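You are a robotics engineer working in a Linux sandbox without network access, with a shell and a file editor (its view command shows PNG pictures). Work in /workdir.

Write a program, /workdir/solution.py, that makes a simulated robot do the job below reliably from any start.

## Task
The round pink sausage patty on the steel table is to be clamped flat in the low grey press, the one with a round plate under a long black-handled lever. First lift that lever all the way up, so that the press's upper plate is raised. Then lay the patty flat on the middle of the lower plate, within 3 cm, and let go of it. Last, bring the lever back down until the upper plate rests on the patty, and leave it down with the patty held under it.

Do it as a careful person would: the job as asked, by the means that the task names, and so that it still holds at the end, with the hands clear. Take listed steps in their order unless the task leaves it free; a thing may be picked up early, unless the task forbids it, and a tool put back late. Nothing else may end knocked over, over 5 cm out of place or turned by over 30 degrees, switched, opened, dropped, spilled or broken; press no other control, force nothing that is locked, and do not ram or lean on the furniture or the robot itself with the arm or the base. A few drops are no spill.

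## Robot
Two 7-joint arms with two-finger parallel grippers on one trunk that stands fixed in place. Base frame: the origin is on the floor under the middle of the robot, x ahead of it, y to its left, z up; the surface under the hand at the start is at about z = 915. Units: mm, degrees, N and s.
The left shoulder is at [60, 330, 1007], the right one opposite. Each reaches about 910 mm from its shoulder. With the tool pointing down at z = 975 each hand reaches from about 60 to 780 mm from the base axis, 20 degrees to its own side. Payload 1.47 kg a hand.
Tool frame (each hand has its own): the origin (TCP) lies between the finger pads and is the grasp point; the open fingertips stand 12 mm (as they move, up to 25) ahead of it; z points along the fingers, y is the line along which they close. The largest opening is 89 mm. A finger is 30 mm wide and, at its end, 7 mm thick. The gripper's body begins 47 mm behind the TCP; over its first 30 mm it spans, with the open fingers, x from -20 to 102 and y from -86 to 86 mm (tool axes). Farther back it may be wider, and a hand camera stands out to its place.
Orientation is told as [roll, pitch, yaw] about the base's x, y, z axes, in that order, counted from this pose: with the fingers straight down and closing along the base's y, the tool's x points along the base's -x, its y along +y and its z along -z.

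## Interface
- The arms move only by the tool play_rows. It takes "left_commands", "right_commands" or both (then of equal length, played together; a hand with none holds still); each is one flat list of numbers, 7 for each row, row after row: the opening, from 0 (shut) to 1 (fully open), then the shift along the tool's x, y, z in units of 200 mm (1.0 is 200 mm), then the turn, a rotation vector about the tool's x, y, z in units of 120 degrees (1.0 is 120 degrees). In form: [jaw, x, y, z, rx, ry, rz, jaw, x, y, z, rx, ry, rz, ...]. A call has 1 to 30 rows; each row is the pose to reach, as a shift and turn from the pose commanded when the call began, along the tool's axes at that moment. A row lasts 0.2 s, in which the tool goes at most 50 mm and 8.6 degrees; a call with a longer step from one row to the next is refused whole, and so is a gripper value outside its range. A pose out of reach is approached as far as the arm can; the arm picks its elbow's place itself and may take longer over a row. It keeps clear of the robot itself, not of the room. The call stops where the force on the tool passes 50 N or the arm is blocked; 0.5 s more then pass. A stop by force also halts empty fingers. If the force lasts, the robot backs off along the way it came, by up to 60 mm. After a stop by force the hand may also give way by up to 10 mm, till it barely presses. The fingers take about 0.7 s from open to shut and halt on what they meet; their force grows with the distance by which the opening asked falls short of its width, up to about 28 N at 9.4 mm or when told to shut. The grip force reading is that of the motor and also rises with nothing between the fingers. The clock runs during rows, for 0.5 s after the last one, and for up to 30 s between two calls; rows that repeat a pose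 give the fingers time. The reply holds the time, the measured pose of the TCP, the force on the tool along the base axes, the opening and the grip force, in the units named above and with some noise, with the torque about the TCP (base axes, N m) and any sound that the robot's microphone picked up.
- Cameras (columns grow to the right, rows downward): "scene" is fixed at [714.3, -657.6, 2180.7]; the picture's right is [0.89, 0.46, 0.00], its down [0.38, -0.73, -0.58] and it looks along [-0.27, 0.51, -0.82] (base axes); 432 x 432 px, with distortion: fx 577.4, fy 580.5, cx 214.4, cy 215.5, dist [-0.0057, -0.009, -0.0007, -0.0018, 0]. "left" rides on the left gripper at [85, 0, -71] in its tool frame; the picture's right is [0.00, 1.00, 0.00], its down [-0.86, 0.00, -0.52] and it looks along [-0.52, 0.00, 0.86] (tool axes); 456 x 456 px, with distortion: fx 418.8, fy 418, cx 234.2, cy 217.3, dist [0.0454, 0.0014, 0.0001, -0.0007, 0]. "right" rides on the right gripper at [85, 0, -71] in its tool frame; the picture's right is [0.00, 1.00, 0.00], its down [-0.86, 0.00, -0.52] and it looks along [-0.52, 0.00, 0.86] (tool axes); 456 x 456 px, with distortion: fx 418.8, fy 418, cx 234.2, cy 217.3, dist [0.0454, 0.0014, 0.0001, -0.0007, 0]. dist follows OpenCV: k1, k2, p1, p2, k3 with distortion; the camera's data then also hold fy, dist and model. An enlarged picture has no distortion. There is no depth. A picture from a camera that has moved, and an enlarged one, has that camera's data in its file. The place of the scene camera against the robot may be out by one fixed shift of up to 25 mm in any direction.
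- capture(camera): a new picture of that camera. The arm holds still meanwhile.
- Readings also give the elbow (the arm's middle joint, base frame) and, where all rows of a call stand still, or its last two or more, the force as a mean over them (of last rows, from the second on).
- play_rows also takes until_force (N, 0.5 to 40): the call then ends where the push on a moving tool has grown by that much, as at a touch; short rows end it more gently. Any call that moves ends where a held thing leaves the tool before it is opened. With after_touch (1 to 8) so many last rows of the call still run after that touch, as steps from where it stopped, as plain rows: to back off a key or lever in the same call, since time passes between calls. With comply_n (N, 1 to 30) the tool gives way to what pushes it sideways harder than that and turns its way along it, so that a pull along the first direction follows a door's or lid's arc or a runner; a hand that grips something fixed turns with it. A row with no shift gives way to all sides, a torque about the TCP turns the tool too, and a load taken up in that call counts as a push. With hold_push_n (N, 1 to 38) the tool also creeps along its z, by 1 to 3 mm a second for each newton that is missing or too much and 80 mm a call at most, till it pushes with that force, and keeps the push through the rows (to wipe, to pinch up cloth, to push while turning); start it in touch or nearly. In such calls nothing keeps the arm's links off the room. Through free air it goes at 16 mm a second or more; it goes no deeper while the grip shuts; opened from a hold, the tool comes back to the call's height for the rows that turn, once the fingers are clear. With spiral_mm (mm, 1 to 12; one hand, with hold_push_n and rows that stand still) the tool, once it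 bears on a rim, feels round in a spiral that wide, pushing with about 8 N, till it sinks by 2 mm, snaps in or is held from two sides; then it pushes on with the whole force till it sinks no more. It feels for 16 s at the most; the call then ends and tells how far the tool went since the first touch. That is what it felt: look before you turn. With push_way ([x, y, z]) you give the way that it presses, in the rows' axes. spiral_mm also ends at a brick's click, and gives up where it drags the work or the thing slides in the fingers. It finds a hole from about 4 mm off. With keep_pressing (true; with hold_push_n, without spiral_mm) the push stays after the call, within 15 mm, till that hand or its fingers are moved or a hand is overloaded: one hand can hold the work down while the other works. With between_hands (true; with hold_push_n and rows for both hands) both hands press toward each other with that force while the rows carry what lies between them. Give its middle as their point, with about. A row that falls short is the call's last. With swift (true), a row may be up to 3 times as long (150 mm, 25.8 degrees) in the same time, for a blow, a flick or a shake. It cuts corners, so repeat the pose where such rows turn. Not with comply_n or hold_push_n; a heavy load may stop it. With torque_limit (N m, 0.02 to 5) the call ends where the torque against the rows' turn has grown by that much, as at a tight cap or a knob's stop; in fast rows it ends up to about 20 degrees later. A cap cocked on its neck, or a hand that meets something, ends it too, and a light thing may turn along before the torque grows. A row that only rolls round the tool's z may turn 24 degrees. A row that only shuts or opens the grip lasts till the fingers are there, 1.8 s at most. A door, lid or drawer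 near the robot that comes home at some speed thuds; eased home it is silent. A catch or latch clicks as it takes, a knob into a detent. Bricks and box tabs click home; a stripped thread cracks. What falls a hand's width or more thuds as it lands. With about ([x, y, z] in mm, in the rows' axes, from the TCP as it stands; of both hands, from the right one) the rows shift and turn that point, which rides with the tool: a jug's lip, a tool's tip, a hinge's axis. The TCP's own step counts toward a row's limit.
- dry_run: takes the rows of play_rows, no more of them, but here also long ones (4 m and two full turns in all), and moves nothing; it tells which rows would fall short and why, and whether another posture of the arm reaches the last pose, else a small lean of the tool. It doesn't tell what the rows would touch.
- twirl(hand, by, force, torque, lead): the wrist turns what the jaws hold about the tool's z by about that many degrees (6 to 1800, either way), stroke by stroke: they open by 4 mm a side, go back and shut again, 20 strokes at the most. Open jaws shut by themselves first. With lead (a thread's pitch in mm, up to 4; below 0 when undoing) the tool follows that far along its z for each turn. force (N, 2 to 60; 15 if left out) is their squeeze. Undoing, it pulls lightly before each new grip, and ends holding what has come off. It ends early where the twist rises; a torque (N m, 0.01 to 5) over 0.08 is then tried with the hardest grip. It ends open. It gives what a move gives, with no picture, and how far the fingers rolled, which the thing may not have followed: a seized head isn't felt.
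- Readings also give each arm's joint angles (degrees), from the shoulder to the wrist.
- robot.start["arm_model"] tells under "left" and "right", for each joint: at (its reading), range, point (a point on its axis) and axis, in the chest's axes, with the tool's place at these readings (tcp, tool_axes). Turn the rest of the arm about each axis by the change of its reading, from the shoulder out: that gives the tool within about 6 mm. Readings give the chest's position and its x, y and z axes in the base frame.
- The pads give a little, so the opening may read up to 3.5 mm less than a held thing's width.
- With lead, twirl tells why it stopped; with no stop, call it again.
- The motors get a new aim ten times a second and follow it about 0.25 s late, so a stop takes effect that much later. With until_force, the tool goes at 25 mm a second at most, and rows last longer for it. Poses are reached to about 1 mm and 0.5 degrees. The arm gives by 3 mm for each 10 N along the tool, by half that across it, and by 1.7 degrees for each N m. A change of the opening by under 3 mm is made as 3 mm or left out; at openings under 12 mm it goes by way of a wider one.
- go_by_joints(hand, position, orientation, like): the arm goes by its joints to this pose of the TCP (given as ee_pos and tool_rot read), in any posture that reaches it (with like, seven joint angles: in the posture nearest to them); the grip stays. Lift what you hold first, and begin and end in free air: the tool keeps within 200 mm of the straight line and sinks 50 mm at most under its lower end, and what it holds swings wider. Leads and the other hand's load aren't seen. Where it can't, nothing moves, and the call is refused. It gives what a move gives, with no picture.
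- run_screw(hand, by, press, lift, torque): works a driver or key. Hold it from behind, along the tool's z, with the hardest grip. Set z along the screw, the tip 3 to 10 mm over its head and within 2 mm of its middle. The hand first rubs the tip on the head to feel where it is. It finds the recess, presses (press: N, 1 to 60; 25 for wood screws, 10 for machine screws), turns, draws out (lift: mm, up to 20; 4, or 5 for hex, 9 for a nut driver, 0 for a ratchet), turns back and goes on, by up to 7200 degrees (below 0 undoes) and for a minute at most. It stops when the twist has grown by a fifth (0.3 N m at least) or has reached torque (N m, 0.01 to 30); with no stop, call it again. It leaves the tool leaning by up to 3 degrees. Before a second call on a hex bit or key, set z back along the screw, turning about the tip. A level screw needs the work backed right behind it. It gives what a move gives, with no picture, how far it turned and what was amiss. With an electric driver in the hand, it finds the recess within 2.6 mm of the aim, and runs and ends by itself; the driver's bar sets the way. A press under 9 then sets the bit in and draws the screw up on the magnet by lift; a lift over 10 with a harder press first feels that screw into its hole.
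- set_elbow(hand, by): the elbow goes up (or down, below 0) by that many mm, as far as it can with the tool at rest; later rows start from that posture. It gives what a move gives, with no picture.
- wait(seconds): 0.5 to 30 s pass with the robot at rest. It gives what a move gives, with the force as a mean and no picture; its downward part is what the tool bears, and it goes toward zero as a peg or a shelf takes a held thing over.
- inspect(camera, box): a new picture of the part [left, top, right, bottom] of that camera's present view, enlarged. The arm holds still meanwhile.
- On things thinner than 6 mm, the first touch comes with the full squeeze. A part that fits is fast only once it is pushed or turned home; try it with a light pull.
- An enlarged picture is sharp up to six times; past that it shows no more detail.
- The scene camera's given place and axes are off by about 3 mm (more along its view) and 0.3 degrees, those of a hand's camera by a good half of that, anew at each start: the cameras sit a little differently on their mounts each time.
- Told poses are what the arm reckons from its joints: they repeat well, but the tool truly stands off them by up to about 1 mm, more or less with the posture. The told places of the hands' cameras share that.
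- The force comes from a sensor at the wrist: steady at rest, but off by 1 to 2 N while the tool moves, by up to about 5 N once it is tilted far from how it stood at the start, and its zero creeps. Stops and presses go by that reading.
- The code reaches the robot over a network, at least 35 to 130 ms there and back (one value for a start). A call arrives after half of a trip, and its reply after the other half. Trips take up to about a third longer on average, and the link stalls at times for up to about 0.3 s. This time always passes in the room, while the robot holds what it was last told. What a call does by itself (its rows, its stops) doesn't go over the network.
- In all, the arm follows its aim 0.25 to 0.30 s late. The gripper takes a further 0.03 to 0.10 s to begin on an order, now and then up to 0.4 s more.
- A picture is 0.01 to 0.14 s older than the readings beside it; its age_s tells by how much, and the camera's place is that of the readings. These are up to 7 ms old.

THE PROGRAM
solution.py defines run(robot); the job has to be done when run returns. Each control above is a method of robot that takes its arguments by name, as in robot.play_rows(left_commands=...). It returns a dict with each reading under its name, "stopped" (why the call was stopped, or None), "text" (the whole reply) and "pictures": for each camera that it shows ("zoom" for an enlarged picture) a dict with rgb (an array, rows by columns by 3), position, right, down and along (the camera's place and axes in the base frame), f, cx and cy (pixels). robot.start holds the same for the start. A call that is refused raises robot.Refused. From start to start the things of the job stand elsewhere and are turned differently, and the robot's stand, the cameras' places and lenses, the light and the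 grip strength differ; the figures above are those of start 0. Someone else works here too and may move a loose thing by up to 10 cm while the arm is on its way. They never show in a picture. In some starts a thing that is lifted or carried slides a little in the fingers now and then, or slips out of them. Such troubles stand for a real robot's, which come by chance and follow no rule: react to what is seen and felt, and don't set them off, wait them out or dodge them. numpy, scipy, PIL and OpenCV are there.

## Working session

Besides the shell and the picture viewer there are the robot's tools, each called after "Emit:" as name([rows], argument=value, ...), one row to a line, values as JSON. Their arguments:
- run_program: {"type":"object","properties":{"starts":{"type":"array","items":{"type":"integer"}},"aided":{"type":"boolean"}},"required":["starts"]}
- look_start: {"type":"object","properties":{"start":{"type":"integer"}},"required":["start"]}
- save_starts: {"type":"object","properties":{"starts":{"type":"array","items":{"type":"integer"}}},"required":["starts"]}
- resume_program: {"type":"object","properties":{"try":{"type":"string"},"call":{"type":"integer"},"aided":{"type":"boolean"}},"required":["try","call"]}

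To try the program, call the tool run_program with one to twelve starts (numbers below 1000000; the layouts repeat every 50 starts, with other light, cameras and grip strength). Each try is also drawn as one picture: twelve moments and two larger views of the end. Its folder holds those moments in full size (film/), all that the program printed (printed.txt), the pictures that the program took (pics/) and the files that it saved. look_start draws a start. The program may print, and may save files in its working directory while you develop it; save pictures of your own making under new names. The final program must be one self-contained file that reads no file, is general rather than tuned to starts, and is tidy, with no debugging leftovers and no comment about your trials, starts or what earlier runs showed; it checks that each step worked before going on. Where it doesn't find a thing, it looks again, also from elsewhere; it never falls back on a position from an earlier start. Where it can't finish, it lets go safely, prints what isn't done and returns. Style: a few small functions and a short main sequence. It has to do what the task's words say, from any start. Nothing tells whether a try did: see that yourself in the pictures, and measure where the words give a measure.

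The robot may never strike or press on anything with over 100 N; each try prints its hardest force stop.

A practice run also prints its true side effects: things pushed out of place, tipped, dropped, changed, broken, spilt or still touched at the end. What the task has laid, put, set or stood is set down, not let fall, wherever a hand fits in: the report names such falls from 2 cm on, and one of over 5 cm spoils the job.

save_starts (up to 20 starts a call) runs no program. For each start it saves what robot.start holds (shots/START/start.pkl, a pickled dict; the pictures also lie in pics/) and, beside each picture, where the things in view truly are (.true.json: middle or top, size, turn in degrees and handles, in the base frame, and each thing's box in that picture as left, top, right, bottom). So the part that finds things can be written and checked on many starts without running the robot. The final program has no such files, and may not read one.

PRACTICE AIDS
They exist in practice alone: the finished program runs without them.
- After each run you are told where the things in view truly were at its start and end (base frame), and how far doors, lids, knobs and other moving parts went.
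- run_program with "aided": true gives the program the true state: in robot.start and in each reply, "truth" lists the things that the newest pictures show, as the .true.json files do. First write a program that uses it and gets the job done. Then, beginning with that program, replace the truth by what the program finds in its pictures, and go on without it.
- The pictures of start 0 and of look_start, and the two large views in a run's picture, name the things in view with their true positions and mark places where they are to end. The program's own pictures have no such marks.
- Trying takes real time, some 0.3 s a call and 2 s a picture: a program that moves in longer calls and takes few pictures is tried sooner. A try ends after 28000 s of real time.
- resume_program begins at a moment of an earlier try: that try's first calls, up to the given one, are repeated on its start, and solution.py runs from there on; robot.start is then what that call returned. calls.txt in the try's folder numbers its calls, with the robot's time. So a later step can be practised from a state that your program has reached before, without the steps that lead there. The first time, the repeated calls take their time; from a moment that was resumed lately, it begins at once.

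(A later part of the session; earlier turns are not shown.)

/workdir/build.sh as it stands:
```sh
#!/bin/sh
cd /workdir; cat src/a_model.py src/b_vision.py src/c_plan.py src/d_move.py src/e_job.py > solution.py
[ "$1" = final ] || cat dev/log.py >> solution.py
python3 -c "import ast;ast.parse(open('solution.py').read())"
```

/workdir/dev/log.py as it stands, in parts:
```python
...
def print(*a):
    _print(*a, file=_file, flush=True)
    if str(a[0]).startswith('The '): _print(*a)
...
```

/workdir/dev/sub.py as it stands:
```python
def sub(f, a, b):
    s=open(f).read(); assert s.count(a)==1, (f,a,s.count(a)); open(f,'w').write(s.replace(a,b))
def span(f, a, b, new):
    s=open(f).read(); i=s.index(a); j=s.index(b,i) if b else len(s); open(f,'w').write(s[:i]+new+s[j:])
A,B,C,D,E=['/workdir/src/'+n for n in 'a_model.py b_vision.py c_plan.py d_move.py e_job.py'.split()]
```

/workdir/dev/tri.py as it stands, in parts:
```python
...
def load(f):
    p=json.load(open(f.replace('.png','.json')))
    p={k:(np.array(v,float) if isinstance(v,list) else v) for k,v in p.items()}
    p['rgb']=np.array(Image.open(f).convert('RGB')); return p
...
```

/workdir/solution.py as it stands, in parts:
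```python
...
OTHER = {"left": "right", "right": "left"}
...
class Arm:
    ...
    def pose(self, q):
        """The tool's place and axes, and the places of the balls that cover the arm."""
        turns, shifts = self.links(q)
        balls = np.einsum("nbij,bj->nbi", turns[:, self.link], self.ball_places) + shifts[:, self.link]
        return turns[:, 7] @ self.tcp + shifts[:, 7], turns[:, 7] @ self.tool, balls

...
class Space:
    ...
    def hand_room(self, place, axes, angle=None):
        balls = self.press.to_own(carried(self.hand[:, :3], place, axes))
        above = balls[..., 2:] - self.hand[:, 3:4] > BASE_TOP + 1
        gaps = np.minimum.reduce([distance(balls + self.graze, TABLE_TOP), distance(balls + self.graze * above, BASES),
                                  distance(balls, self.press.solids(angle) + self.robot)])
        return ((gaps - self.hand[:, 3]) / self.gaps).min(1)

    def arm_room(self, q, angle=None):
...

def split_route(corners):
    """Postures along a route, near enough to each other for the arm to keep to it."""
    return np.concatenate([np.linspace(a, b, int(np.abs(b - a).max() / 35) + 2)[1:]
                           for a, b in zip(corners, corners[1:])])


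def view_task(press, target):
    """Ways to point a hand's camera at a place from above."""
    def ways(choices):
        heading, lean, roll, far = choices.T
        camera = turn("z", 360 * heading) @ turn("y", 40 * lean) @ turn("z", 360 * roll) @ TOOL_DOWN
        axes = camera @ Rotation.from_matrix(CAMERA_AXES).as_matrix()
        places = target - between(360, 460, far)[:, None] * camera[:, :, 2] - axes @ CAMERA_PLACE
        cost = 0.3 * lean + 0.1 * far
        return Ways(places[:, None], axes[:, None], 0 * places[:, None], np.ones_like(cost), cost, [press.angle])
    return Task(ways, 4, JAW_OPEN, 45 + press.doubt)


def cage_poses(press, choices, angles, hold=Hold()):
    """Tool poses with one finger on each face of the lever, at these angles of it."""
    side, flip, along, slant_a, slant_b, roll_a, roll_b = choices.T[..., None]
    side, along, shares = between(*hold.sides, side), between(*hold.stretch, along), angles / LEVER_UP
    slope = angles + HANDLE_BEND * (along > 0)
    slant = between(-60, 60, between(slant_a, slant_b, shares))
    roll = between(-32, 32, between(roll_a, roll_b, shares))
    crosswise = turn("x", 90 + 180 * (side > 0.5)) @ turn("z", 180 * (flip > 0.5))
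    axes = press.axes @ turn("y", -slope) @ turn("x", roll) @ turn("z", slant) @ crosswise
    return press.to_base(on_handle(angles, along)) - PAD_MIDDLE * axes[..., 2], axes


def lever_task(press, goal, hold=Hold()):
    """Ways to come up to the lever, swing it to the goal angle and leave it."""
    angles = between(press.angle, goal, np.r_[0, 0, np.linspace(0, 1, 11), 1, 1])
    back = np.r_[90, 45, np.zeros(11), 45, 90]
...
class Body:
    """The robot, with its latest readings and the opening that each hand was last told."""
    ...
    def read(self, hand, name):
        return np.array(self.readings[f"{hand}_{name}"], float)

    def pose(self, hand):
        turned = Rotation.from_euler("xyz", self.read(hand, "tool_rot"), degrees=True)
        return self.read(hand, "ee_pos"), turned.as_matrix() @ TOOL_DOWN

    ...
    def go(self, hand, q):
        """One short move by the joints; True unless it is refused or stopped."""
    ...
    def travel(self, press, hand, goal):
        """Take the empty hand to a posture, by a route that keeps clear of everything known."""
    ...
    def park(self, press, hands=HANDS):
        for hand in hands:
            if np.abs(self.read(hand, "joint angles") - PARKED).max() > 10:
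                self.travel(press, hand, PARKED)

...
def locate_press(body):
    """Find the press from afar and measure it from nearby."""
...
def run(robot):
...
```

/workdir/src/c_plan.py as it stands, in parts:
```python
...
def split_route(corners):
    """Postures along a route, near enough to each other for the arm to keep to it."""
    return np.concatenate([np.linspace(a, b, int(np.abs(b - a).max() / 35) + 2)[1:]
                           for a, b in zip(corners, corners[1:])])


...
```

```bash
cd /workdir && python3 - <<'E'
import pickle, numpy as np, subprocess
rows=pickle.load(open('dev/h1.pkl','rb'))
pairs=[(r[0],r[5].round(1).tolist(),r[4].round(1).tolist(),r[3]) for r in rows if r[0]!='OK' and np.abs(r[4]-r[5]).max()<45 and r[5][5]>0]
print(len(pairs))
subprocess.run('./build.sh')
open('dev/x1.py','w').write('\nPAIRS = '+repr(pairs)+'''
def split_route(corners):
    return np.concatenate([np.linspace(a, b, int(np.abs(b - a).max() / 15) + 2)[1:]
                           for a, b in zip(corners, corners[1:])])
def _run(robot):
    body = Body(robot)
    press = locate_press(body)
    press.doubt = 0
    order = np.random.default_rng(int(abs(press.stand[0]) * 100)).permutation(len(PAIRS))
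    n = 0
    for i in order:
        kind, a, b, hand = PAIRS[i]; a = np.array(a); b = np.array(b)
        space = body.space(press, hand, 89, 35)
        q = np.linspace(a, b, 5); place, axes, _ = space.arm.pose(q)
        if min(space.hand_room(place, axes).min(), space.arm_room(q).min()) < 0.9: continue
        try:
            body.park(press, [OTHER[hand]])
            body.travel(press, hand, a)
        except Trouble as t:
            print('XX trouble', i, t); continue
        off = lambda q: int(np.abs(body.read(hand, 'joint angles') - q).max())
        res = [off(a)]
        for s in np.linspace(a, b, 4)[1:]:
            res.append((body.go(hand, s), off(s)))
            if off(s) > 60: break
        full = None
        if off(b) < 30:
            for s in np.linspace(b, a, 4)[1:]: body.go(hand, s)
            if kind == 'REF': full = (body.go(hand, b), off(b))
        print('XX pair', i, kind, hand, a, b, 'thirds', res, 'full', full)
        n += 1
        if n >= 7: break
''')
open('solution.py','a').write(open('dev/x1.py').read())
E
python3 -c "import ast;ast.parse(open('/workdir/solution.py').read())"
```

```text
58
```

Emit:
run_program(starts=[23,30,7,12,25,41], aided=true)

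```text
start 23: the program ran to its end; ended at 158 s after 135 calls; force stops 0; side effects: none; picture: runs/045_start23/film.png
truly, at the start (base frame, mm): tortilla press lever middle [750.0, 225.0, 978.0], turned to 95.0 degrees (shut 0.0, open 102.0); sausage patty middle [507.0, -190.0, 921.0], turned 40.0 degrees; tortilla press plate top [667.0, 219.0, 930.0], turned 94.0 degrees; citrus press lever middle [584.0, -207.0, 1294.0], turned to -0.0 degrees (shut 0.0, open 110.0); blender plug middle [298.0, -506.0, 990.0], turned 94.0 degrees; blender cord middle [354.0, -532.0, 928.0]; blender middle [497.0, -573.0, 990.0], turned 94.0 degrees; dough ball middle [360.0, -1.0, 939.0], turned 94.0 degrees; dough ball middle [350.0, 159.0, 939.0], turned 94.0 degrees
truly, at the end (base frame, mm): tortilla press lever middle [750.0, 225.0, 978.0], turned to 95.0 degrees (shut 0.0, open 102.0); sausage patty middle [507.0, -190.0, 921.0], turned 40.0 degrees; tortilla press plate top [667.0, 219.0, 930.0], turned 94.0 degrees; can opener head middle [610.0, 556.0, 1147.0], slid to 0.0 (shut 0.0, open 85.0)
truly, parts that move: tortilla press lever turns from 0 (shut) to 102 (open) degrees: 95 at the start, 95 to 95 on the way, 95 at the end; citrus press lever turns from 0 (shut) to 110 (open) degrees: -0 at the start, -0 to -0 on the way, -0 at the end; can opener head slides from 0 (shut) to 85 (open) mm: 0 at the start, 0 to 0 on the way, 0 at the end; rolling pin drawer slides from 0 (shut) to 338 (open) mm: 0 at the start, 0 to 0 on the way, 0 at the end

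start 30: the program ran to its end; ended at 168 s after 149 calls; force stops 0; side effects: none; picture: runs/045_start30/film.png
truly, at the start (base frame, mm): tortilla press lever middle [735.0, 227.0, 978.0], turned to 95.0 degrees (shut 0.0, open 102.0); sausage patty middle [436.0, -147.0, 921.0], turned 104.0 degrees; tortilla press plate top [652.0, 218.0, 930.0], turned 96.0 degrees; citrus press lever middle [587.0, -211.0, 1294.0], turned to -0.0 degrees (shut 0.0, open 110.0); blender plug middle [314.0, -522.0, 990.0], turned 96.0 degrees; blender cord middle [371.0, -546.0, 928.0]; blender middle [517.0, -581.0, 990.0], turned 96.0 degrees; dough ball middle [355.0, -15.0, 939.0], turned 96.0 degrees; dough ball middle [338.0, 144.0, 939.0], turned 96.0 degrees
truly, at the end (base frame, mm): tortilla press lever middle [735.0, 227.0, 978.0], turned to 95.0 degrees (shut 0.0, open 102.0); sausage patty middle [436.0, -147.0, 921.0], turned 104.0 degrees; tortilla press plate top [652.0, 218.0, 930.0], turned 96.0 degrees
truly, parts that move: tortilla press lever turns from 0 (shut) to 102 (open) degrees: 95 at the start, 95 to 95 on the way, 95 at the end; citrus press lever turns from 0 (shut) to 110 (open) degrees: -0 at the start, -0 to -0 on the way, -0 at the end; can opener head slides from 0 (shut) to 85 (open) mm: 0 at the start, 0 to 0 on the way, 0 at the end; rolling pin drawer slides from 0 (shut) to 338 (open) mm: 0 at the start, 0 to 0 on the way, 0 at the end

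start 7: the program ran to its end; ended at 151 s after 124 calls; force stops 0; side effects: none; picture: runs/045_start7/film.png
truly, at the start (base frame, mm): tortilla press lever middle [770.0, 58.0, 978.0], turned to 95.0 degrees (shut 0.0, open 102.0); sausage patty middle [507.0, -333.0, 921.0], turned 130.0 degrees; tortilla press plate top [686.0, 62.0, 930.0], turned 88.0 degrees; citrus press lever middle [558.0, -353.0, 1294.0], turned to -0.0 degrees (shut 0.0, open 110.0); can of tomato soup middle [352.0, 381.0, 971.0], turned 85.0 degrees; can opener head middle [667.0, 403.0, 1147.0], slid to 0.0 (shut 0.0, open 85.0); can opener crank middle [673.0, 457.0, 1274.0], turned to 0.0 degrees (shut 0.0, open 360.0); dough ball middle [358.0, -124.0, 939.0], turned 88.0 degrees; can of tomato soup middle [354.0, 477.0, 971.0], turned 88.0 degrees; dough ball middle [365.0, 36.0, 939.0], turned 88.0 degrees; dough ball middle [361.0, -44.0, 939.0], turned 88.0 degrees; small cookie sheet middle [361.0, -44.0, 927.0], turned 88.0 degrees
truly, at the end (base frame, mm): tortilla press lever middle [770.0, 58.0, 978.0], turned to 95.0 degrees (shut 0.0, open 102.0); sausage patty middle [507.0, -333.0, 921.0], turned 130.0 degrees; tortilla press plate top [686.0, 62.0, 930.0], turned 88.0 degrees; can of tomato soup middle [352.0, 381.0, 971.0], turned 85.0 degrees; can of tomato soup middle [354.0, 477.0, 971.0], turned 88.0 degrees
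truly, parts that move: tortilla press lever turns from 0 (shut) to 102 (open) degrees: 95 at the start, 95 to 95 on the way, 95 at the end; citrus press lever turns from 0 (shut) to 110 (open) degrees: -0 at the start, -0 to -0 on the way, -0 at the end; can opener head slides from 0 (shut) to 85 (open) mm: 0 at the start, 0 to 0 on the way, 0 at the end; can opener crank turns from 0 (shut) to 360 (open) degrees: 0 at the start, 0 to 0 on the way, 0 at the end

start 12: the program ran to its end; ended at 212 s after 176 calls; force stops 0; side effects: none; picture: runs/045_start12/film.png
truly, at the start (base frame, mm): tortilla press lever middle [408.0, -96.0, 978.0], turned to 95.0 degrees (shut 0.0, open 102.0); sausage patty middle [596.0, 217.0, 921.0], turned 107.0 degrees; tortilla press plate top [492.0, -93.0, 930.0], turned -88.0 degrees; citrus press lever middle [588.0, 331.0, 1294.0], turned to -0.0 degrees (shut 0.0, open 110.0); can opener head middle [538.0, -432.0, 1147.0], slid to 0.0 (shut 0.0, open 85.0); can opener crank middle [536.0, -486.0, 1274.0], turned to 0.0 degrees (shut 0.0, open 360.0); orange half middle [397.0, 177.0, 933.0], turned -88.0 degrees; juice glass middle [332.0, 492.0, 958.0], turned -88.0 degrees; orange half middle [424.0, 92.0, 933.0], turned -88.0 degrees
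truly, at the end (base frame, mm): tortilla press lever middle [408.0, -96.0, 978.0], turned to 95.0 degrees (shut 0.0, open 102.0); sausage patty middle [596.0, 217.0, 921.0], turned 107.0 degrees; tortilla press plate top [492.0, -93.0, 930.0], turned -88.0 degrees
truly, parts that move: tortilla press lever turns from 0 (shut) to 102 (open) degrees: 95 at the start, 95 to 95 on the way, 95 at the end; citrus press lever turns from 0 (shut) to 110 (open) degrees: -0 at the start, -0 to -0 on the way, -0 at the end; can opener head slides from 0 (shut) to 85 (open) mm: 0 at the start, 0 to 0 on the way, 0 at the end; can opener crank turns from 0 (shut) to 360 (open) degrees: 0 at the start, 0 to 0 on the way, 0 at the end; rolling pin drawer slides from 0 (shut) to 338 (open) mm: 0 at the start, 0 to 0 on the way, 0 at the end

start 25: the program ran to its end; ended at 146 s after 126 calls; force stops 0; side effects: none; picture: runs/045_start25/film.png
truly, at the start (base frame, mm): tortilla press lever middle [497.0, -128.0, 978.0], turned to 95.0 degrees (shut 0.0, open 102.0); sausage patty middle [698.0, 152.0, 921.0], turned -55.0 degrees; tortilla press plate top [581.0, -127.0, 930.0], turned -89.0 degrees; juice glass middle [433.0, 461.0, 958.0], turned -89.0 degrees; citrus press lever middle [685.0, 294.0, 1294.0], turned to -0.0 degrees (shut 0.0, open 110.0); orange half middle [446.0, 112.0, 933.0], turned -89.0 degrees
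truly, at the end (base frame, mm): tortilla press lever middle [497.0, -128.0, 978.0], turned to 95.0 degrees (shut 0.0, open 102.0); sausage patty middle [698.0, 152.0, 921.0], turned -55.0 degrees; tortilla press plate top [581.0, -127.0, 930.0], turned -89.0 degrees; citrus press lever middle [685.0, 294.0, 1294.0], turned to -0.0 degrees (shut 0.0, open 110.0)
truly, parts that move: tortilla press lever turns from 0 (shut) to 102 (open) degrees: 95 at the start, 95 to 95 on the way, 95 at the end; citrus press lever turns from 0 (shut) to 110 (open) degrees: -0 at the start, -0 to -0 on the way, -0 at the end; can opener crank turns from 0 (shut) to 360 (open) degrees: 0 at the start, 0 to 0 on the way, 0 at the end; can opener head slides from 0 (shut) to 85 (open) mm: 0 at the start, 0 to 0 on the way, 0 at the end; rolling pin drawer slides from 0 (shut) to 338 (open) mm: 0 at the start, 0 to 0 on the way, 0 at the end; scoop drawer slides from 0 (shut) to 338 (open) mm: 0 at the start, 0 to 0 on the way, 0 at the end

start 41: the program ran to its end; ended at 164 s after 149 calls; force stops 0; side effects: none; picture: runs/045_start41/film.png
truly, at the start (base frame, mm): tortilla press lever middle [432.0, -126.0, 978.0], turned to 95.0 degrees (shut 0.0, open 102.0); sausage patty middle [685.0, 220.0, 921.0], turned -154.0 degrees; tortilla press plate top [516.0, -128.0, 930.0], turned -91.0 degrees; juice glass middle [390.0, 465.0, 958.0], turned -91.0 degrees; citrus press lever middle [636.0, 289.0, 1294.0], turned to -0.0 degrees (shut 0.0, open 110.0); orange half middle [496.0, 145.0, 933.0], turned -91.0 degrees; strawberry middle [454.0, 632.0, 947.0], turned -91.0 degrees; orange half middle [518.0, 59.0, 933.0], turned -91.0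 degrees
truly, at the end (base frame, mm): tortilla press lever middle [432.0, -126.0, 978.0], turned to 95.0 degrees (shut 0.0, open 102.0); sausage patty middle [685.0, 220.0, 921.0], turned -154.0 degrees; tortilla press plate top [516.0, -128.0, 930.0], turned -91.0 degrees; citrus press lever middle [636.0, 289.0, 1294.0], turned to -0.0 degrees (shut 0.0, open 110.0); orange half middle [518.0, 59.0, 933.0], turned -91.0 degrees; orange half middle [496.0, 145.0, 933.0], turned -91.0 degrees
truly, parts that move: tortilla press lever turns from 0 (shut) to 102 (open) degrees: 95 at the start, 95 to 95 on the way, 95 at the end; citrus press lever turns from 0 (shut) to 110 (open) degrees: -0 at the start, -0 to -0 on the way, -0 at the end; can opener head slides from 0 (shut) to 85 (open) mm: 0 at the start, 0 to 0 on the way, 0 at the end; rolling pin drawer slides from 0 (shut) to 338 (open) mm: 0 at the start, 0 to 0 on the way, 0 at the end
```

```bash
cd /workdir; grep -h "XX" runs/045_*/log.txt | sed -E 's/ +/ /g; s/\. / /g' | cut -c1-220; grep -c REFUSED runs/045_*/log.txt; grep -hoE "go_b dq[0-9]+" runs/045_*/log.txt | sed 's/go_b dq//' | sort -n | uniq -c | tr '\n' ';'
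```

```text
XX pair 16 REF right [ 50 -31 -2 100 -22 110 -50.] [ 46.8 -54.8 -2 101.8 -18.9 117.4 -43 ] thirds [0, (True, 0), (True, 1), (True, 1)] full (False, 23)
XX pair 4 REF left [-9 -8 34 79 38 80 45.] [-14.3 6.9 47.2 79.5 51.3 61.1 59.7] thirds [5, (True, 8), (True, 11), (True, 2)] full (True, 134)
XX pair 31 FLIP left [ -13 -14 -21 84 43 98 -141.] [ -11.1 -27.9 -16.2 109.2 64.2 79.7 -134 ] thirds [0, (True, 0), (True, 0), (True, 0)] full None
XX pair 48 REF left [ 16 -20 -11 65 36 123 21.] [ 32 2.1 -43.5 73.7 69.8 113 -11 ] thirds [0, (True, 3), (True, 9), (True, 17)] full (False, 33)
XX pair 52 FLIP right [ 65.1 -41.9 -29.9 98.7 -21.8 117.2 -148.5] [ 69 -63 -21.2 97.3 13.1 130.7 -157.8] thirds [0, (True, 0), (True, 1), (True, 0)] full None
XX pair 9 REF left [-119 -30 90 54 70 83 -94.] [ -87.4 3.7 98.2 84.9 67.8 49.6 -100.8] thirds [1, (True, 0), (True, 0), (True, 4)] full (False, 33)
XX pair 54 REF left [ 49 -20 -7 87 51 97 65.] [ 45.8 -10 -11.5 90.4 74.3 82.6 71.1] thirds [1, (True, 0), (True, 0), (True, 0)] full (False, 22)
XX pair 49 REF left [ 22 -8 -56 103 77 118 -114.] [ 24.4 -4.4 -52.2 132.2 104.1 116.9 -146.7] thirds [5, (True, 4), (True, 3), (True, 3)] full (False, 32)
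XX pair 28 REF left [-16 -19 25 112 92 87 -8.] [-53.8 -22.8 58 125.8 135.2 91.9 -15.9] thirds [1, (True, 3), (True, 4), (True, 4)] full (False, 43)
XX pair 32 REF left [-16 -62 18 117 -36 111 -49.] [-26.2 -66 27.9 136 -52.9 98 -74 ] thirds [0, (True, 1), (True, 1), (True, 1)] full (False, 25)
XX pair 45 REF left [ 54 -7 -79 42 97 93 -68.] [ 59.9 -13.2 -76.6 62.7 124.7 111.9 -65.9] thirds [3, (True, 2), (True, 2), (True, 3)] full (False, 25)
XX pair 48 REF left [ 16 -20 -11 65 36 123 21.] [ 32 2.1 -43.5 73.7 69.8 113 -11 ] thirds [2, (True, 0), (True, 6), (True, 14)] full (False, 34)
XX pair 11 REF left [-30 -16 34 90 65 88 -34.] [-52.1 -18.3 35.7 105.4 100.9 95.1 -22.8] thirds [3, (True, 3), (True, 4), (True, 4)] full (False, 36)
XX pair 55 REF left [ -36 0 5 64 43 97 -139.] [ -37.8 2.6 2.9 77.5 71.9 101.4 -132.2] thirds [1, (True, 1), (True, 1), (True, 1)] full (False, 28)
XX pair 40 FLIP left [ -92 -36 26 68 44 120 -102.] [ -65.8 -20.8 14.8 100.1 77.7 121 -125.5] thirds [6, (True, 5), (True, 3), (True, 47)] full None
XX pair 31 FLIP left [ -13 -14 -21 84 43 98 -141.] [ -11.1 -27.9 -16.2 109.2 64.2 79.7 -134 ] thirds [0, (True, 0), (True, 1), (True, 1)] full None
XX pair 55 REF left [ -36 0 5 64 43 97 -139.] [ -37.8 2.6 2.9 77.5 71.9 101.4 -132.2] thirds [17, (True, 17), (True, 17), (True, 17)] full (False, 28)
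XX pair 13 FLIP left [-67 -28 13 82 85 107 -95.] [ -56.7 -15.4 13 107.3 98.2 116.2 -120.6] thirds [5, (True, 6), (True, 6), (True, 1)] full None
XX pair 23 FLIP left [ 3 -31 -4 96 39 104 -26.] [ 10.6 -18.1 -14.1 100.8 67.4 104.9 -29.9] thirds [1, (True, 1), (True, 0), (True, 0)] full None
XX pair 51 REF left [ -8 -12 -29 128 83 112 -122.] [ 24.4 -4.4 -52.2 132.2 104.1 116.9 -146.7] thirds [2, (True, 1), (True, 1), (True, 0)] full (False, 32)
XX pair 24 FLIP left [-97 -23 30 89 92 123 -73.] [-89.9 -22.1 28.9 106.2 104.1 127.8 -96.8] thirds [6, (True, 7), (True, 7), (True, 7)] full None
XX pair 8 REF left [ -27 -22 -10 132 88 112 -147.] [ -13.3 -5.7 -14 136 107 118 -147.5] thirds [1, (True, 0), (True, 2), (True, 5)] full (False, 19)
XX pair 3 FLIP left [-30 -42 1 106 57 118 6.] [-32.6 -36.1 1.9 121 79.6 104.4 18.7] thirds [0, (True, 0), (True, 0), (True, 1)] full None
XX pair 22 REF left [ 15 14 18 66 43 79 105.] [ 19.3 15.2 1 74.6 73.4 60.2 121 ] thirds [0, (True, 5), (True, 1), (True, 1)] full (False, 28)
XX pair 1 REF left [ 66 -12 -98 74 54 125 -85.] [ 38.8 -23.6 -74.2 92.9 61.2 124.8 -63.7] thirds [2, (True, 0), (True, 2), (True, 1)] full (False, 26)
XX pair 23 FLIP left [ 3 -31 -4 96 39 104 -26.] [ 10.6 -18.1 -14.1 100.8 67.4 104.9 -29.9] thirds [0, (True, 1), (True, 0), (True, 0)] full None
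XX pair 33 REF left [-43 -32 26 95 47 114 -55.] [-34.2 -10.7 34.6 93.8 81.8 83.1 -68.4] thirds [4, (True, 5), (True, 5), (True, 5)] full (False, 36)
XX pair 27 REF left [ 16 -10 -15 71 87 112 -56.] [ 21.1 14.6 -13.7 57.3 113.5 112.4 -62.4] thirds [0, (True, 0), (True, 0), (True, 2)] full (False, 26)
XX pair 9 REF left [-119 -30 90 54 70 83 -94.] [ -87.4 3.7 98.2 84.9 67.8 49.6 -100.8] thirds [1, (True, 0), (True, 1), (True, 4)] full (False, 33)
XX pair 28 REF left [-16 -19 25 112 92 87 -8.] [-53.8 -22.8 58 125.8 135.2 91.9 -15.9] thirds [0, (True, 3), (True, 4), (True, 4)] full (False, 43)
XX pair 16 REF right [ 50 -31 -2 100 -22 110 -50.] [ 46.8 -54.8 -2 101.8 -18.9 117.4 -43 ] thirds [1, (True, 2), (True, 2), (True, 2)] full (False, 23)
XX pair 19 REF left [ 1 -17 13 83 52 88 42.] [-3.4 -4.9 20.7 83.6 71.3 74 55.7] thirds [1, (True, 3), (True, 5), (True, 7)] full (False, 19)
XX pair 45 REF left [ 54 -7 -79 42 97 93 -68.] [ 59.9 -13.2 -76.6 62.7 124.7 111.9 -65.9] thirds [3, (True, 4), (True, 2), (True, 2)] full (False, 26)
XX pair 23 FLIP left [ 3 -31 -4 96 39 104 -26.] [ 10.6 -18.1 -14.1 100.8 67.4 104.9 -29.9] thirds [0, (True, 0), (True, 0), (True, 0)] full None
XX pair 11 REF left [-30 -16 34 90 65 88 -34.] [-52.1 -18.3 35.7 105.4 100.9 95.1 -22.8] thirds [3, (True, 3), (True, 4), (True, 4)] full (False, 36)
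XX pair 11 REF left [-30 -16 34 90 65 88 -34.] [-52.1 -18.3 35.7 105.4 100.9 95.1 -22.8] thirds [3, (True, 4), (True, 4), (True, 4)] full (False, 36)
XX pair 4 REF left [-9 -8 34 79 38 80 45.] [-14.3 6.9 47.2 79.5 51.3 61.1 59.7] thirds [1, (True, 2), (True, 5), (True, 1)] full (False, 18)
XX pair 48 REF left [ 16 -20 -11 65 36 123 21.] [ 32 2.1 -43.5 73.7 69.8 113 -11 ] thirds [0, (True, 3), (True, 9), (True, 17)] full (False, 33)
XX pair 26 FLIP left [ 59 -26 -47 101 104 115 -24.] [ 69.6 -21.1 -55.7 107.3 129.3 110.3 -28.8] thirds [0, (True, 0), (True, 0), (True, 1)] full None
XX pair 54 REF left [ 49 -20 -7 87 51 97 65.] [ 45.8 -10 -11.5 90.4 74.3 82.6 71.1] thirds [2, (True, 1), (True, 1), (True, 1)] full (False, 22)
XX pair 36 FLIP left [-15 -14 17 90 78 105 -80.] [ -12.5 -20.3 17.7 106.9 100.4 84.1 -112.6] thirds [4, (True, 4), (True, 0), (True, 0)] full None
XX pair 20 REF left [ 9 -45 -16 91 26 128 -10.] [ 17 -33.9 -32.2 102.3 53.3 121.7 -19.5] thirds [0, (True, 0), (True, 1), (True, 1)] full (True, 216)
runs/045_start12/log.txt:4
runs/045_start23/log.txt:7
runs/045_start25/log.txt:2
runs/045_start30/log.txt:5
runs/045_start41/log.txt:6
runs/045_start7/log.txt:4
    180 0;    288 1;    127 2;     70 3;     54 4;     35 5;     13 6;     14 7;      6 8;      1 9;      6 10;      1 11;      2 15;      6 17;      3 18;      1 20;      1 23;      1 25;      1 31;      1 48;      1 135;      1 216;
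```

```bash
cd /workdir/dev && python3 - <<'E'
from sub import *
sub(C,"int(np.abs(b - a).max() / 35) + 2","int(np.abs(b - a).max() / 15) + 2")
E
cd .. && ./build.sh && diff src/c_plan.py src_bak10/c_plan.py
```

```text
112c112
<     return np.concatenate([np.linspace(a, b, int(np.abs(b - a).max() / 15) + 2)[1:]
---
>     return np.concatenate([np.linspace(a, b, int(np.abs(b - a).max() / 35) + 2)[1:]
```

Emit:
run_program(starts=[673,707,723,730,757,773,780,741,712,716,733,748])

```text
start 673: the program ran to its end; ended at 426 s after 221 calls; force stops 0; side effects: none; picture: runs/046_start673/film.png
truly, at the start (base frame, mm): tortilla press lever middle [750.0, 225.0, 978.0], turned to 95.0 degrees (shut 0.0, open 102.0); sausage patty middle [507.0, -190.0, 921.0], turned 40.0 degrees; tortilla press plate top [667.0, 219.0, 930.0], turned 94.0 degrees; citrus press lever middle [584.0, -207.0, 1294.0], turned to -0.0 degrees (shut 0.0, open 110.0); blender plug middle [298.0, -506.0, 990.0], turned 94.0 degrees; blender jug middle [496.0, -548.0, 1168.0], turned 94.0 degrees; blender lid middle [497.0, -573.0, 1277.0], turned 94.0 degrees; blender cord middle [354.0, -532.0, 928.0]; blender middle [497.0, -573.0, 990.0], turned 94.0 degrees; blender speed dial middle [590.0, -567.0, 1000.0], turned to 0.0 degrees (shut 0.0, open 120.0); dough ball middle [360.0, -1.0, 939.0], turned 94.0 degrees; dough ball middle [350.0, 159.0, 939.0], turned 94.0 degrees
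truly, at the end (base frame, mm): tortilla press lever middle [751.0, 225.0, 965.0], turned to 99.4 degrees (shut 0.0, open 102.0); sausage patty middle [667.0, 216.0, 936.0], turned 100.0 degrees; tortilla press plate top [667.0, 219.0, 930.0], turned 94.0 degrees
truly, parts that move: tortilla press lever turns from 0 (shut) to 102 (open) degrees: 95 at the start, -0 to 100.1 on the way, 99.4 at the end; citrus press lever turns from 0 (shut) to 110 (open) degrees: -0 at the start, -0 to -0 on the way, -0 at the end; blender speed dial turns from 0 (shut) to 120 (open) degrees: 0 at the start, 0 to 0 on the way, 0 at the end

start 707: the program ran to its end; ended at 542 s after 277 calls; force stops 0; side effects: none; picture: runs/046_start707/film.png
truly, at the start (base frame, mm): tortilla press lever middle [770.0, 58.0, 978.0], turned to 95.0 degrees (shut 0.0, open 102.0); sausage patty middle [507.0, -333.0, 921.0], turned 130.0 degrees; tortilla press plate top [686.0, 62.0, 930.0], turned 88.0 degrees; citrus press lever middle [558.0, -353.0, 1294.0], turned to -0.0 degrees (shut 0.0, open 110.0); can of tomato soup middle [353.0, 380.0, 971.0], turned 86.0 degrees; can of tomato soup middle [354.0, 477.0, 971.0], turned 88.0 degrees; can opener head middle [667.0, 403.0, 1147.0], slid to 0.0 (shut 0.0, open 85.0); dough ball middle [358.0, -124.0, 939.0], turned 88.0 degrees; can opener crank middle [673.0, 457.0, 1274.0], turned to 0.0 degrees (shut 0.0, open 360.0); dough ball middle [365.0, 36.0, 939.0], turned 88.0 degrees; small cookie sheet middle [361.0, -44.0, 927.0], turned 88.0 degrees
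truly, at the end (base frame, mm): tortilla press lever middle [771.0, 58.0, 965.0], turned to 99.4 degrees (shut 0.0, open 102.0); sausage patty middle [700.0, 50.0, 936.0], turned -109.0 degrees; tortilla press plate top [686.0, 62.0, 930.0], turned 88.0 degrees
truly, parts that move: tortilla press lever turns from 0 (shut) to 102 (open) degrees: 95 at the start, -0 to 100 on the way, 99.4 at the end; citrus press lever turns from 0 (shut) to 110 (open) degrees: -0 at the start, -0 to -0 on the way, -0 at the end; can opener head slides from 0 (shut) to 85 (open) mm: 0 at the start, 0 to 0 on the way, 0 at the end; can opener crank turns from 0 (shut) to 360 (open) degrees: 0 at the start, 0 to 0 on the way, 0 at the end

start 723: the program ran to its end; ended at 533 s after 262 calls; force stops 0; side effects: none; picture: runs/046_start723/film.png
truly, at the start (base frame, mm): tortilla press lever middle [750.0, 225.0, 978.0], turned to 95.0 degrees (shut 0.0, open 102.0); sausage patty middle [507.0, -190.0, 921.0], turned 40.0 degrees; tortilla press plate top [667.0, 219.0, 930.0], turned 94.0 degrees; citrus press lever middle [584.0, -207.0, 1294.0], turned to -0.0 degrees (shut 0.0, open 110.0); blender plug middle [298.0, -506.0, 990.0], turned 94.0 degrees; blender jug middle [496.0, -548.0, 1168.0], turned 94.0 degrees; blender lid middle [497.0, -573.0, 1277.0], turned 94.0 degrees; blender cord middle [354.0, -532.0, 928.0]; blender middle [497.0, -573.0, 990.0], turned 94.0 degrees; blender speed dial middle [590.0, -567.0, 1000.0], turned to 0.0 degrees (shut 0.0, open 120.0); dough ball middle [360.0, -1.0, 939.0], turned 94.0 degrees; dough ball middle [350.0, 159.0, 939.0], turned 94.0 degrees
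truly, at the end (base frame, mm): tortilla press lever middle [751.0, 225.0, 965.0], turned to 99.4 degrees (shut 0.0, open 102.0); sausage patty middle [666.0, 216.0, 936.0], turned -8.0 degrees; tortilla press plate top [667.0, 219.0, 930.0], turned 94.0 degrees
truly, parts that move: tortilla press lever turns from 0 (shut) to 102 (open) degrees: 95 at the start, -0 to 100 on the way, 99.4 at the end; citrus press lever turns from 0 (shut) to 110 (open) degrees: -0 at the start, -0 to -0 on the way, -0 at the end; blender speed dial turns from 0 (shut) to 120 (open) degrees: 0 at the start, 0 to 0 on the way, 0 at the end; can opener head slides from 0 (shut) to 85 (open) mm: 0 at the start, 0 to 0 on the way, 0 at the end; can opener crank turns from 0 (shut) to 360 (open) degrees: 0 at the start, 0 to 0 on the way, 0 at the end; rolling pin drawer slides from 0 (shut) to 338 (open) mm: 0 at the start, 0 to 0 on the way, 0 at the end; scoop drawer slides from 0 (shut) to 338 (open) mm: 0 at the start, 0 to 0 on the way, 0 at the end

start 730: the program ran to its end; ended at 364 s after 194 calls; force stops 0; side effects: none; picture: runs/046_start730/film.png
truly, at the start (base frame, mm): tortilla press lever middle [735.0, 227.0, 978.0], turned to 95.0 degrees (shut 0.0, open 102.0); sausage patty middle [436.0, -147.0, 921.0], turned 104.0 degrees; citrus press lever middle [587.0, -211.0, 1294.0], turned to -0.0 degrees (shut 0.0, open 110.0); blender plug middle [314.0, -522.0, 990.0], turned 96.0 degrees; blender jug middle [514.0, -556.0, 1168.0], turned 96.0 degrees; blender cord middle [371.0, -546.0, 928.0]; blender middle [517.0, -581.0, 990.0], turned 96.0 degrees; dough ball middle [355.0, -15.0, 939.0], turned 96.0 degrees; dough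 ball middle [338.0, 144.0, 939.0], turned 96.0 degrees
truly, at the end (base frame, mm): tortilla press lever middle [736.0, 227.0, 965.0], turned to 99.3 degrees (shut 0.0, open 102.0); sausage patty middle [654.0, 215.0, 936.0], turned 175.0 degrees; tortilla press plate top [652.0, 218.0, 930.0], turned 96.0 degrees
truly, parts that move: tortilla press lever turns from 0 (shut) to 102 (open) degrees: 95 at the start, -0 to 100 on the way, 99.3 at the end; citrus press lever turns from 0 (shut) to 110 (open) degrees: -0 at the start, -0 to -0 on the way, -0 at the end; rolling pin drawer slides from 0 (shut) to 338 (open) mm: 0 at the start, 0 to 0 on the way, 0 at the end; scoop drawer slides from 0 (shut) to 338 (open) mm: 0 at the start, 0 to 0 on the way, 0 at the end

start 757: the program ran to its end; ended at 516 s after 269 calls; force stops 0; side effects: none; picture: runs/046_start757/film.png
truly, at the start (base frame, mm): tortilla press lever middle [770.0, 58.0, 978.0], turned to 95.0 degrees (shut 0.0, open 102.0); sausage patty middle [507.0, -333.0, 921.0], turned 130.0 degrees; tortilla press plate top [686.0, 62.0, 930.0], turned 88.0 degrees; citrus press lever middle [558.0, -353.0, 1294.0], turned to -0.0 degrees (shut 0.0, open 110.0); can of tomato soup middle [352.0, 381.0, 971.0], turned 85.0 degrees; can opener head middle [667.0, 403.0, 1147.0], slid to 0.0 (shut 0.0, open 85.0); can opener crank middle [673.0, 457.0, 1274.0], turned to 0.0 degrees (shut 0.0, open 360.0); dough ball middle [358.0, -124.0, 939.0], turned 88.0 degrees; can of tomato soup middle [354.0, 477.0, 971.0], turned 88.0 degrees; dough ball middle [365.0, 36.0, 939.0], turned 88.0 degrees; dough ball middle [361.0, -44.0, 939.0], turned 88.0 degrees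; small cookie sheet middle [361.0, -44.0, 927.0], turned 88.0 degrees
truly, at the end (base frame, mm): tortilla press lever middle [771.0, 58.0, 965.0], turned to 99.4 degrees (shut 0.0, open 102.0); sausage patty middle [698.0, 52.0, 936.0], turned -95.0 degrees; tortilla press plate top [686.0, 62.0, 930.0], turned 88.0 degrees
truly, parts that move: tortilla press lever turns from 0 (shut) to 102 (open) degrees: 95 at the start, -0 to 100.1 on the way, 99.4 at the end; citrus press lever turns from 0 (shut) to 110 (open) degrees: -0 at the start, -0 to -0 on the way, -0 at the end; can opener head slides from 0 (shut) to 85 (open) mm: 0 at the start, 0 to 0 on the way, 0 at the end; can opener crank turns from 0 (shut) to 360 (open) degrees: 0 at the start, 0 to 0 on the way, 0 at the end; rolling pin drawer slides from 0 (shut) to 338 (open) mm: 0 at the start, 0 to 0 on the way, 0 at the end

start 773: the program ran to its end; ended at 346 s after 186 calls; force stops 0; side effects: none; picture: runs/046_start773/film.png
truly, at the start (base frame, mm): tortilla press lever middle [750.0, 225.0, 978.0], turned to 95.0 degrees (shut 0.0, open 102.0); sausage patty middle [507.0, -190.0, 921.0], turned 40.0 degrees; tortilla press plate top [667.0, 219.0, 930.0], turned 94.0 degrees; citrus press lever middle [584.0, -207.0, 1294.0], turned to -0.0 degrees (shut 0.0, open 110.0); blender plug middle [298.0, -506.0, 990.0], turned 94.0 degrees; blender jug middle [496.0, -548.0, 1168.0], turned 94.0 degrees; blender lid middle [497.0, -573.0, 1277.0], turned 94.0 degrees; blender cord middle [354.0, -532.0, 928.0]; blender middle [497.0, -573.0, 990.0], turned 94.0 degrees; dough ball middle [360.0, -1.0, 939.0], turned 94.0 degrees; dough ball middle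 [350.0, 159.0, 939.0], turned 94.0 degrees
truly, at the end (base frame, mm): tortilla press lever middle [751.0, 225.0, 965.0], turned to 99.3 degrees (shut 0.0, open 102.0); sausage patty middle [671.0, 219.0, 936.0], turned -3.0 degrees; tortilla press plate top [667.0, 219.0, 930.0], turned 94.0 degrees
truly, parts that move: tortilla press lever turns from 0 (shut) to 102 (open) degrees: 95 at the start, -0 to 100.1 on the way, 99.3 at the end; citrus press lever turns from 0 (shut) to 110 (open) degrees: -0 at the start, -0 to -0 on the way, -0 at the end; can opener head slides from 0 (shut) to 85 (open) mm: 0 at the start, 0 to 0 on the way, 0 at the end; can opener crank turns from 0 (shut) to 360 (open) degrees: 0 at the start, 0 to 0 on the way, 0 at the end; rolling pin drawer slides from 0 (shut) to 338 (open) mm: 0 at the start, 0 to 0 on the way, 0 at the end; scoop drawer slides from 0 (shut) to 338 (open) mm: 0 at the start, 0 to 0 on the way, 0 at the end

start 780: the program ran to its end; ended at 426 s after 227 calls; force stops 0; side effects: none; picture: runs/046_start780/film.png
truly, at the start (base frame, mm): tortilla press lever middle [735.0, 227.0, 978.0], turned to 95.0 degrees (shut 0.0, open 102.0); sausage patty middle [436.0, -147.0, 921.0], turned 104.0 degrees; citrus press lever middle [587.0, -211.0, 1294.0], turned to -0.0 degrees (shut 0.0, open 110.0); blender plug middle [314.0, -522.0, 990.0], turned 96.0 degrees; blender jug middle [514.0, -556.0, 1168.0], turned 96.0 degrees; blender cord middle [371.0, -546.0, 928.0]; blender middle [517.0, -581.0, 990.0], turned 96.0 degrees; dough ball middle [355.0, -15.0, 939.0], turned 96.0 degrees
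truly, at the end (base frame, mm): tortilla press lever middle [736.0, 227.0, 966.0], turned to 99.2 degrees (shut 0.0, open 102.0); sausage patty middle [653.0, 221.0, 936.0], turned -119.0 degrees; tortilla press plate top [652.0, 218.0, 930.0], turned 96.0 degrees
truly, parts that move: tortilla press lever turns from 0 (shut) to 102 (open) degrees: 95 at the start, -0 to 100.1 on the way, 99.2 at the end; citrus press lever turns from 0 (shut) to 110 (open) degrees: -0 at the start, -0 to -0 on the way, -0 at the end; can opener head slides from 0 (shut) to 85 (open) mm: 0 at the start, 0 to 0 on the way, 0 at the end; can opener crank turns from 0 (shut) to 360 (open) degrees: 0 at the start, 0 to 0 on the way, 0 at the end; rolling pin drawer slides from 0 (shut) to 338 (open) mm: 0 at the start, 0 to 0 on the way, 0 at the end; scoop drawer slides from 0 (shut) to 338 (open) mm: 0 at the start, 0 to 0 on the way, 0 at the end

start 741: the program ran to its end; ended at 324 s after 173 calls; force stops 0; side effects: none; picture: runs/046_start741/film.png
truly, at the start (base frame, mm): tortilla press lever middle [432.0, -126.0, 978.0], turned to 95.0 degrees (shut 0.0, open 102.0); sausage patty middle [685.0, 220.0, 921.0], turned -154.0 degrees; tortilla press plate top [516.0, -128.0, 930.0], turned -91.0 degrees; juice glass middle [390.0, 465.0, 958.0], turned -91.0 degrees; citrus press lever middle [636.0, 289.0, 1294.0], turned to -0.0 degrees (shut 0.0, open 110.0); orange half middle [496.0, 145.0, 933.0], turned -91.0 degrees; orange half middle [518.0, 59.0, 933.0], turned -91.0 degrees
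truly, at the end (base frame, mm): tortilla press lever middle [431.0, -126.0, 965.0], turned to 99.4 degrees (shut 0.0, open 102.0); sausage patty middle [517.0, -129.0, 936.0], turned 119.0 degrees; tortilla press plate top [516.0, -128.0, 930.0], turned -91.0 degrees
truly, parts that move: tortilla press lever turns from 0 (shut) to 102 (open) degrees: 95 at the start, -0 to 100 on the way, 99.4 at the end; citrus press lever turns from 0 (shut) to 110 (open) degrees: -0 at the start, -0 to -0 on the way, -0 at the end; can opener head slides from 0 (shut) to 85 (open) mm: 0 at the start, 0 to 0 on the way, 0 at the end; can opener crank turns from 0 (shut) to 360 (open) degrees: 0 at the start, 0 to 0 on the way, 0 at the end; rolling pin drawer slides from 0 (shut) to 338 (open) mm: 0 at the start, 0 to 0 on the way, 0 at the end; scoop drawer slides from 0 (shut) to 338 (open) mm: 0 at the start, 0 to 0 on the way, 0 at the end

start 712: the program ran to its end; ended at 255 s after 160 calls; force stops 0; side effects: none; picture: runs/046_start712/film.png
truly, at the start (base frame, mm): tortilla press lever middle [408.0, -96.0, 978.0], turned to 95.0 degrees (shut 0.0, open 102.0); sausage patty middle [596.0, 217.0, 921.0], turned 107.0 degrees; tortilla press plate top [492.0, -93.0, 930.0], turned -88.0 degrees; citrus press lever middle [588.0, 331.0, 1294.0], turned to -0.0 degrees (shut 0.0, open 110.0); can opener head middle [538.0, -432.0, 1147.0], slid to 0.0 (shut 0.0, open 85.0); orange half middle [397.0, 177.0, 933.0], turned -88.0 degrees; juice glass middle [332.0, 492.0, 958.0], turned -88.0 degrees; orange half middle [424.0, 92.0, 933.0], turned -88.0 degrees
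truly, at the end (base frame, mm): tortilla press lever middle [408.0, -96.0, 966.0], turned to 99.2 degrees (shut 0.0, open 102.0); sausage patty middle [493.0, -96.0, 936.0], turned 21.0 degrees; tortilla press plate top [492.0, -93.0, 930.0], turned -88.0 degrees
truly, parts that move: tortilla press lever turns from 0 (shut) to 102 (open) degrees: 95 at the start, -0 to 100 on the way, 99.2 at the end; citrus press lever turns from 0 (shut) to 110 (open) degrees: -0 at the start, -0 to -0 on the way, -0 at the end; can opener head slides from 0 (shut) to 85 (open) mm: 0 at the start, 0 to 0 on the way, 0 at the end; rolling pin drawer slides from 0 (shut) to 338 (open) mm: 0 at the start, 0 to 0 on the way, 0 at the end

start 716: the program ran to its end; ended at 259 s after 160 calls; force stops 0; side effects: none; picture: runs/046_start716/film.png
truly, at the start (base frame, mm): tortilla press lever middle [433.0, -3.0, 978.0], turned to 95.0 degrees (shut 0.0, open 102.0); sausage patty middle [557.0, 256.0, 921.0], turned 123.0 degrees; tortilla press plate top [517.0, 5.0, 930.0], turned -85.0 degrees; can opener crank middle [582.0, -385.0, 1274.0], turned to 0.0 degrees (shut 0.0, open 360.0); can opener head middle [581.0, -331.0, 1147.0], slid to 0.0 (shut 0.0, open 85.0); citrus press lever middle [588.0, 433.0, 1294.0], turned to -0.0 degrees (shut 0.0, open 110.0)
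truly, at the end (base frame, mm): tortilla press lever middle [432.0, -3.0, 965.0], turned to 99.4 degrees (shut 0.0, open 102.0); sausage patty middle [518.0, 6.0, 936.0], turned 112.0 degrees; tortilla press plate top [517.0, 5.0, 930.0], turned -85.0 degrees
truly, parts that move: tortilla press lever turns from 0 (shut) to 102 (open) degrees: 95 at the start, -0 to 100.1 on the way, 99.4 at the end; can opener crank turns from 0 (shut) to 360 (open) degrees: 0 at the start, 0 to 0 on the way, 0 at the end; can opener head slides from 0 (shut) to 85 (open) mm: 0 at the start, 0 to 0 on the way, 0 at the end; citrus press lever turns from 0 (shut) to 110 (open) degrees: -0 at the start, -0 to -0 on the way, -0 at the end; rolling pin drawer slides from 0 (shut) to 338 (open) mm: 0 at the start, 0 to 0 on the way, 0 at the end

start 733: the program ran to its end; ended at 310 s after 174 calls; force stops 0; side effects: none; picture: runs/046_start733/film.png
truly, at the start (base frame, mm): tortilla press lever middle [449.0, -51.0, 978.0], turned to 95.0 degrees (shut 0.0, open 102.0); sausage patty middle [586.0, 187.0, 921.0], turned -140.0 degrees; citrus press lever middle [605.0, 384.0, 1294.0], turned to -0.0 degrees (shut 0.0, open 110.0); can opener head middle [597.0, -380.0, 1147.0], slid to 0.0 (shut 0.0, open 85.0); orange half middle [440.0, 222.0, 933.0], turned -85.0 degrees; juice glass middle [341.0, 531.0, 958.0], turned -85.0 degrees; orange half middle [471.0, 138.0, 933.0], turned -85.0 degrees
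truly, at the end (base frame, mm): tortilla press lever middle [448.0, -51.0, 966.0], turned to 99.3 degrees (shut 0.0, open 102.0); sausage patty middle [532.0, -40.0, 936.0], turned -160.0 degrees; tortilla press plate top [533.0, -44.0, 930.0], turned -85.0 degrees
truly, parts that move: tortilla press lever turns from 0 (shut) to 102 (open) degrees: 95 at the start, -0 to 100 on the way, 99.3 at the end; citrus press lever turns from 0 (shut) to 110 (open) degrees: -0 at the start, -0 to -0 on the way, -0 at the end; can opener head slides from 0 (shut) to 85 (open) mm: 0 at the start, 0 to 0 on the way, 0 at the end; rolling pin drawer slides from 0 (shut) to 338 (open) mm: 0 at the start, 0 to 0 on the way, 0 at the end

start 748: the program ran to its end; ended at 257 s after 168 calls; force stops 0; side effects: none; picture: runs/046_start748/film.png
truly, at the start (base frame, mm): tortilla press lever middle [393.0, -122.0, 978.0], turned to 95.0 degrees (shut 0.0, open 102.0); sausage patty middle [555.0, 122.0, 921.0], turned 1.0 degrees; tortilla press plate top [477.0, -131.0, 930.0], turned -96.0 degrees; citrus press lever middle [632.0, 274.0, 1294.0], turned to -0.0 degrees (shut 0.0, open 110.0); juice glass middle [402.0, 471.0, 958.0], turned -96.0 degrees; orange half middle [379.0, 188.0, 933.0], turned -96.0 degrees; orange half middle [394.0, 99.0, 933.0], turned -96.0 degrees; can opener crank middle [463.0, -526.0, 1274.0], turned to 0.0 degrees (shut 0.0, open 360.0); can opener head middle [473.0, -473.0, 1147.0], slid to 0.0 (shut 0.0, open 85.0)
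truly, at the end (base frame, mm): tortilla press lever middle [392.0, -122.0, 965.0], turned to 99.4 degrees (shut 0.0, open 102.0); sausage patty middle [478.0, -132.0, 936.0], turned -31.0 degrees; tortilla press plate top [477.0, -131.0, 930.0], turned -96.0 degrees; can opener crank middle [463.0, -526.0, 1274.0], turned to 0.0 degrees (shut 0.0, open 360.0)
truly, parts that move: tortilla press lever turns from 0 (shut) to 102 (open) degrees: 95 at the start, -0 to 100.1 on the way, 99.4 at the end; citrus press lever turns from 0 (shut) to 110 (open) degrees: -0 at the start, -0 to -0 on the way, -0 at the end; can opener crank turns from 0 (shut) to 360 (open) degrees: 0 at the start, 0 to 0 on the way, 0 at the end; can opener head slides from 0 (shut) to 85 (open) mm: 0 at the start, 0 to 0 on the way, 0 at the end; rolling pin drawer slides from 0 (shut) to 338 (open) mm: 0 at the start, 0 to 0 on the way, 0 at the end; scoop drawer slides from 0 (shut) to 338 (open) mm: 0 at the start, 0 to 0 on the way, 0 at the end
```

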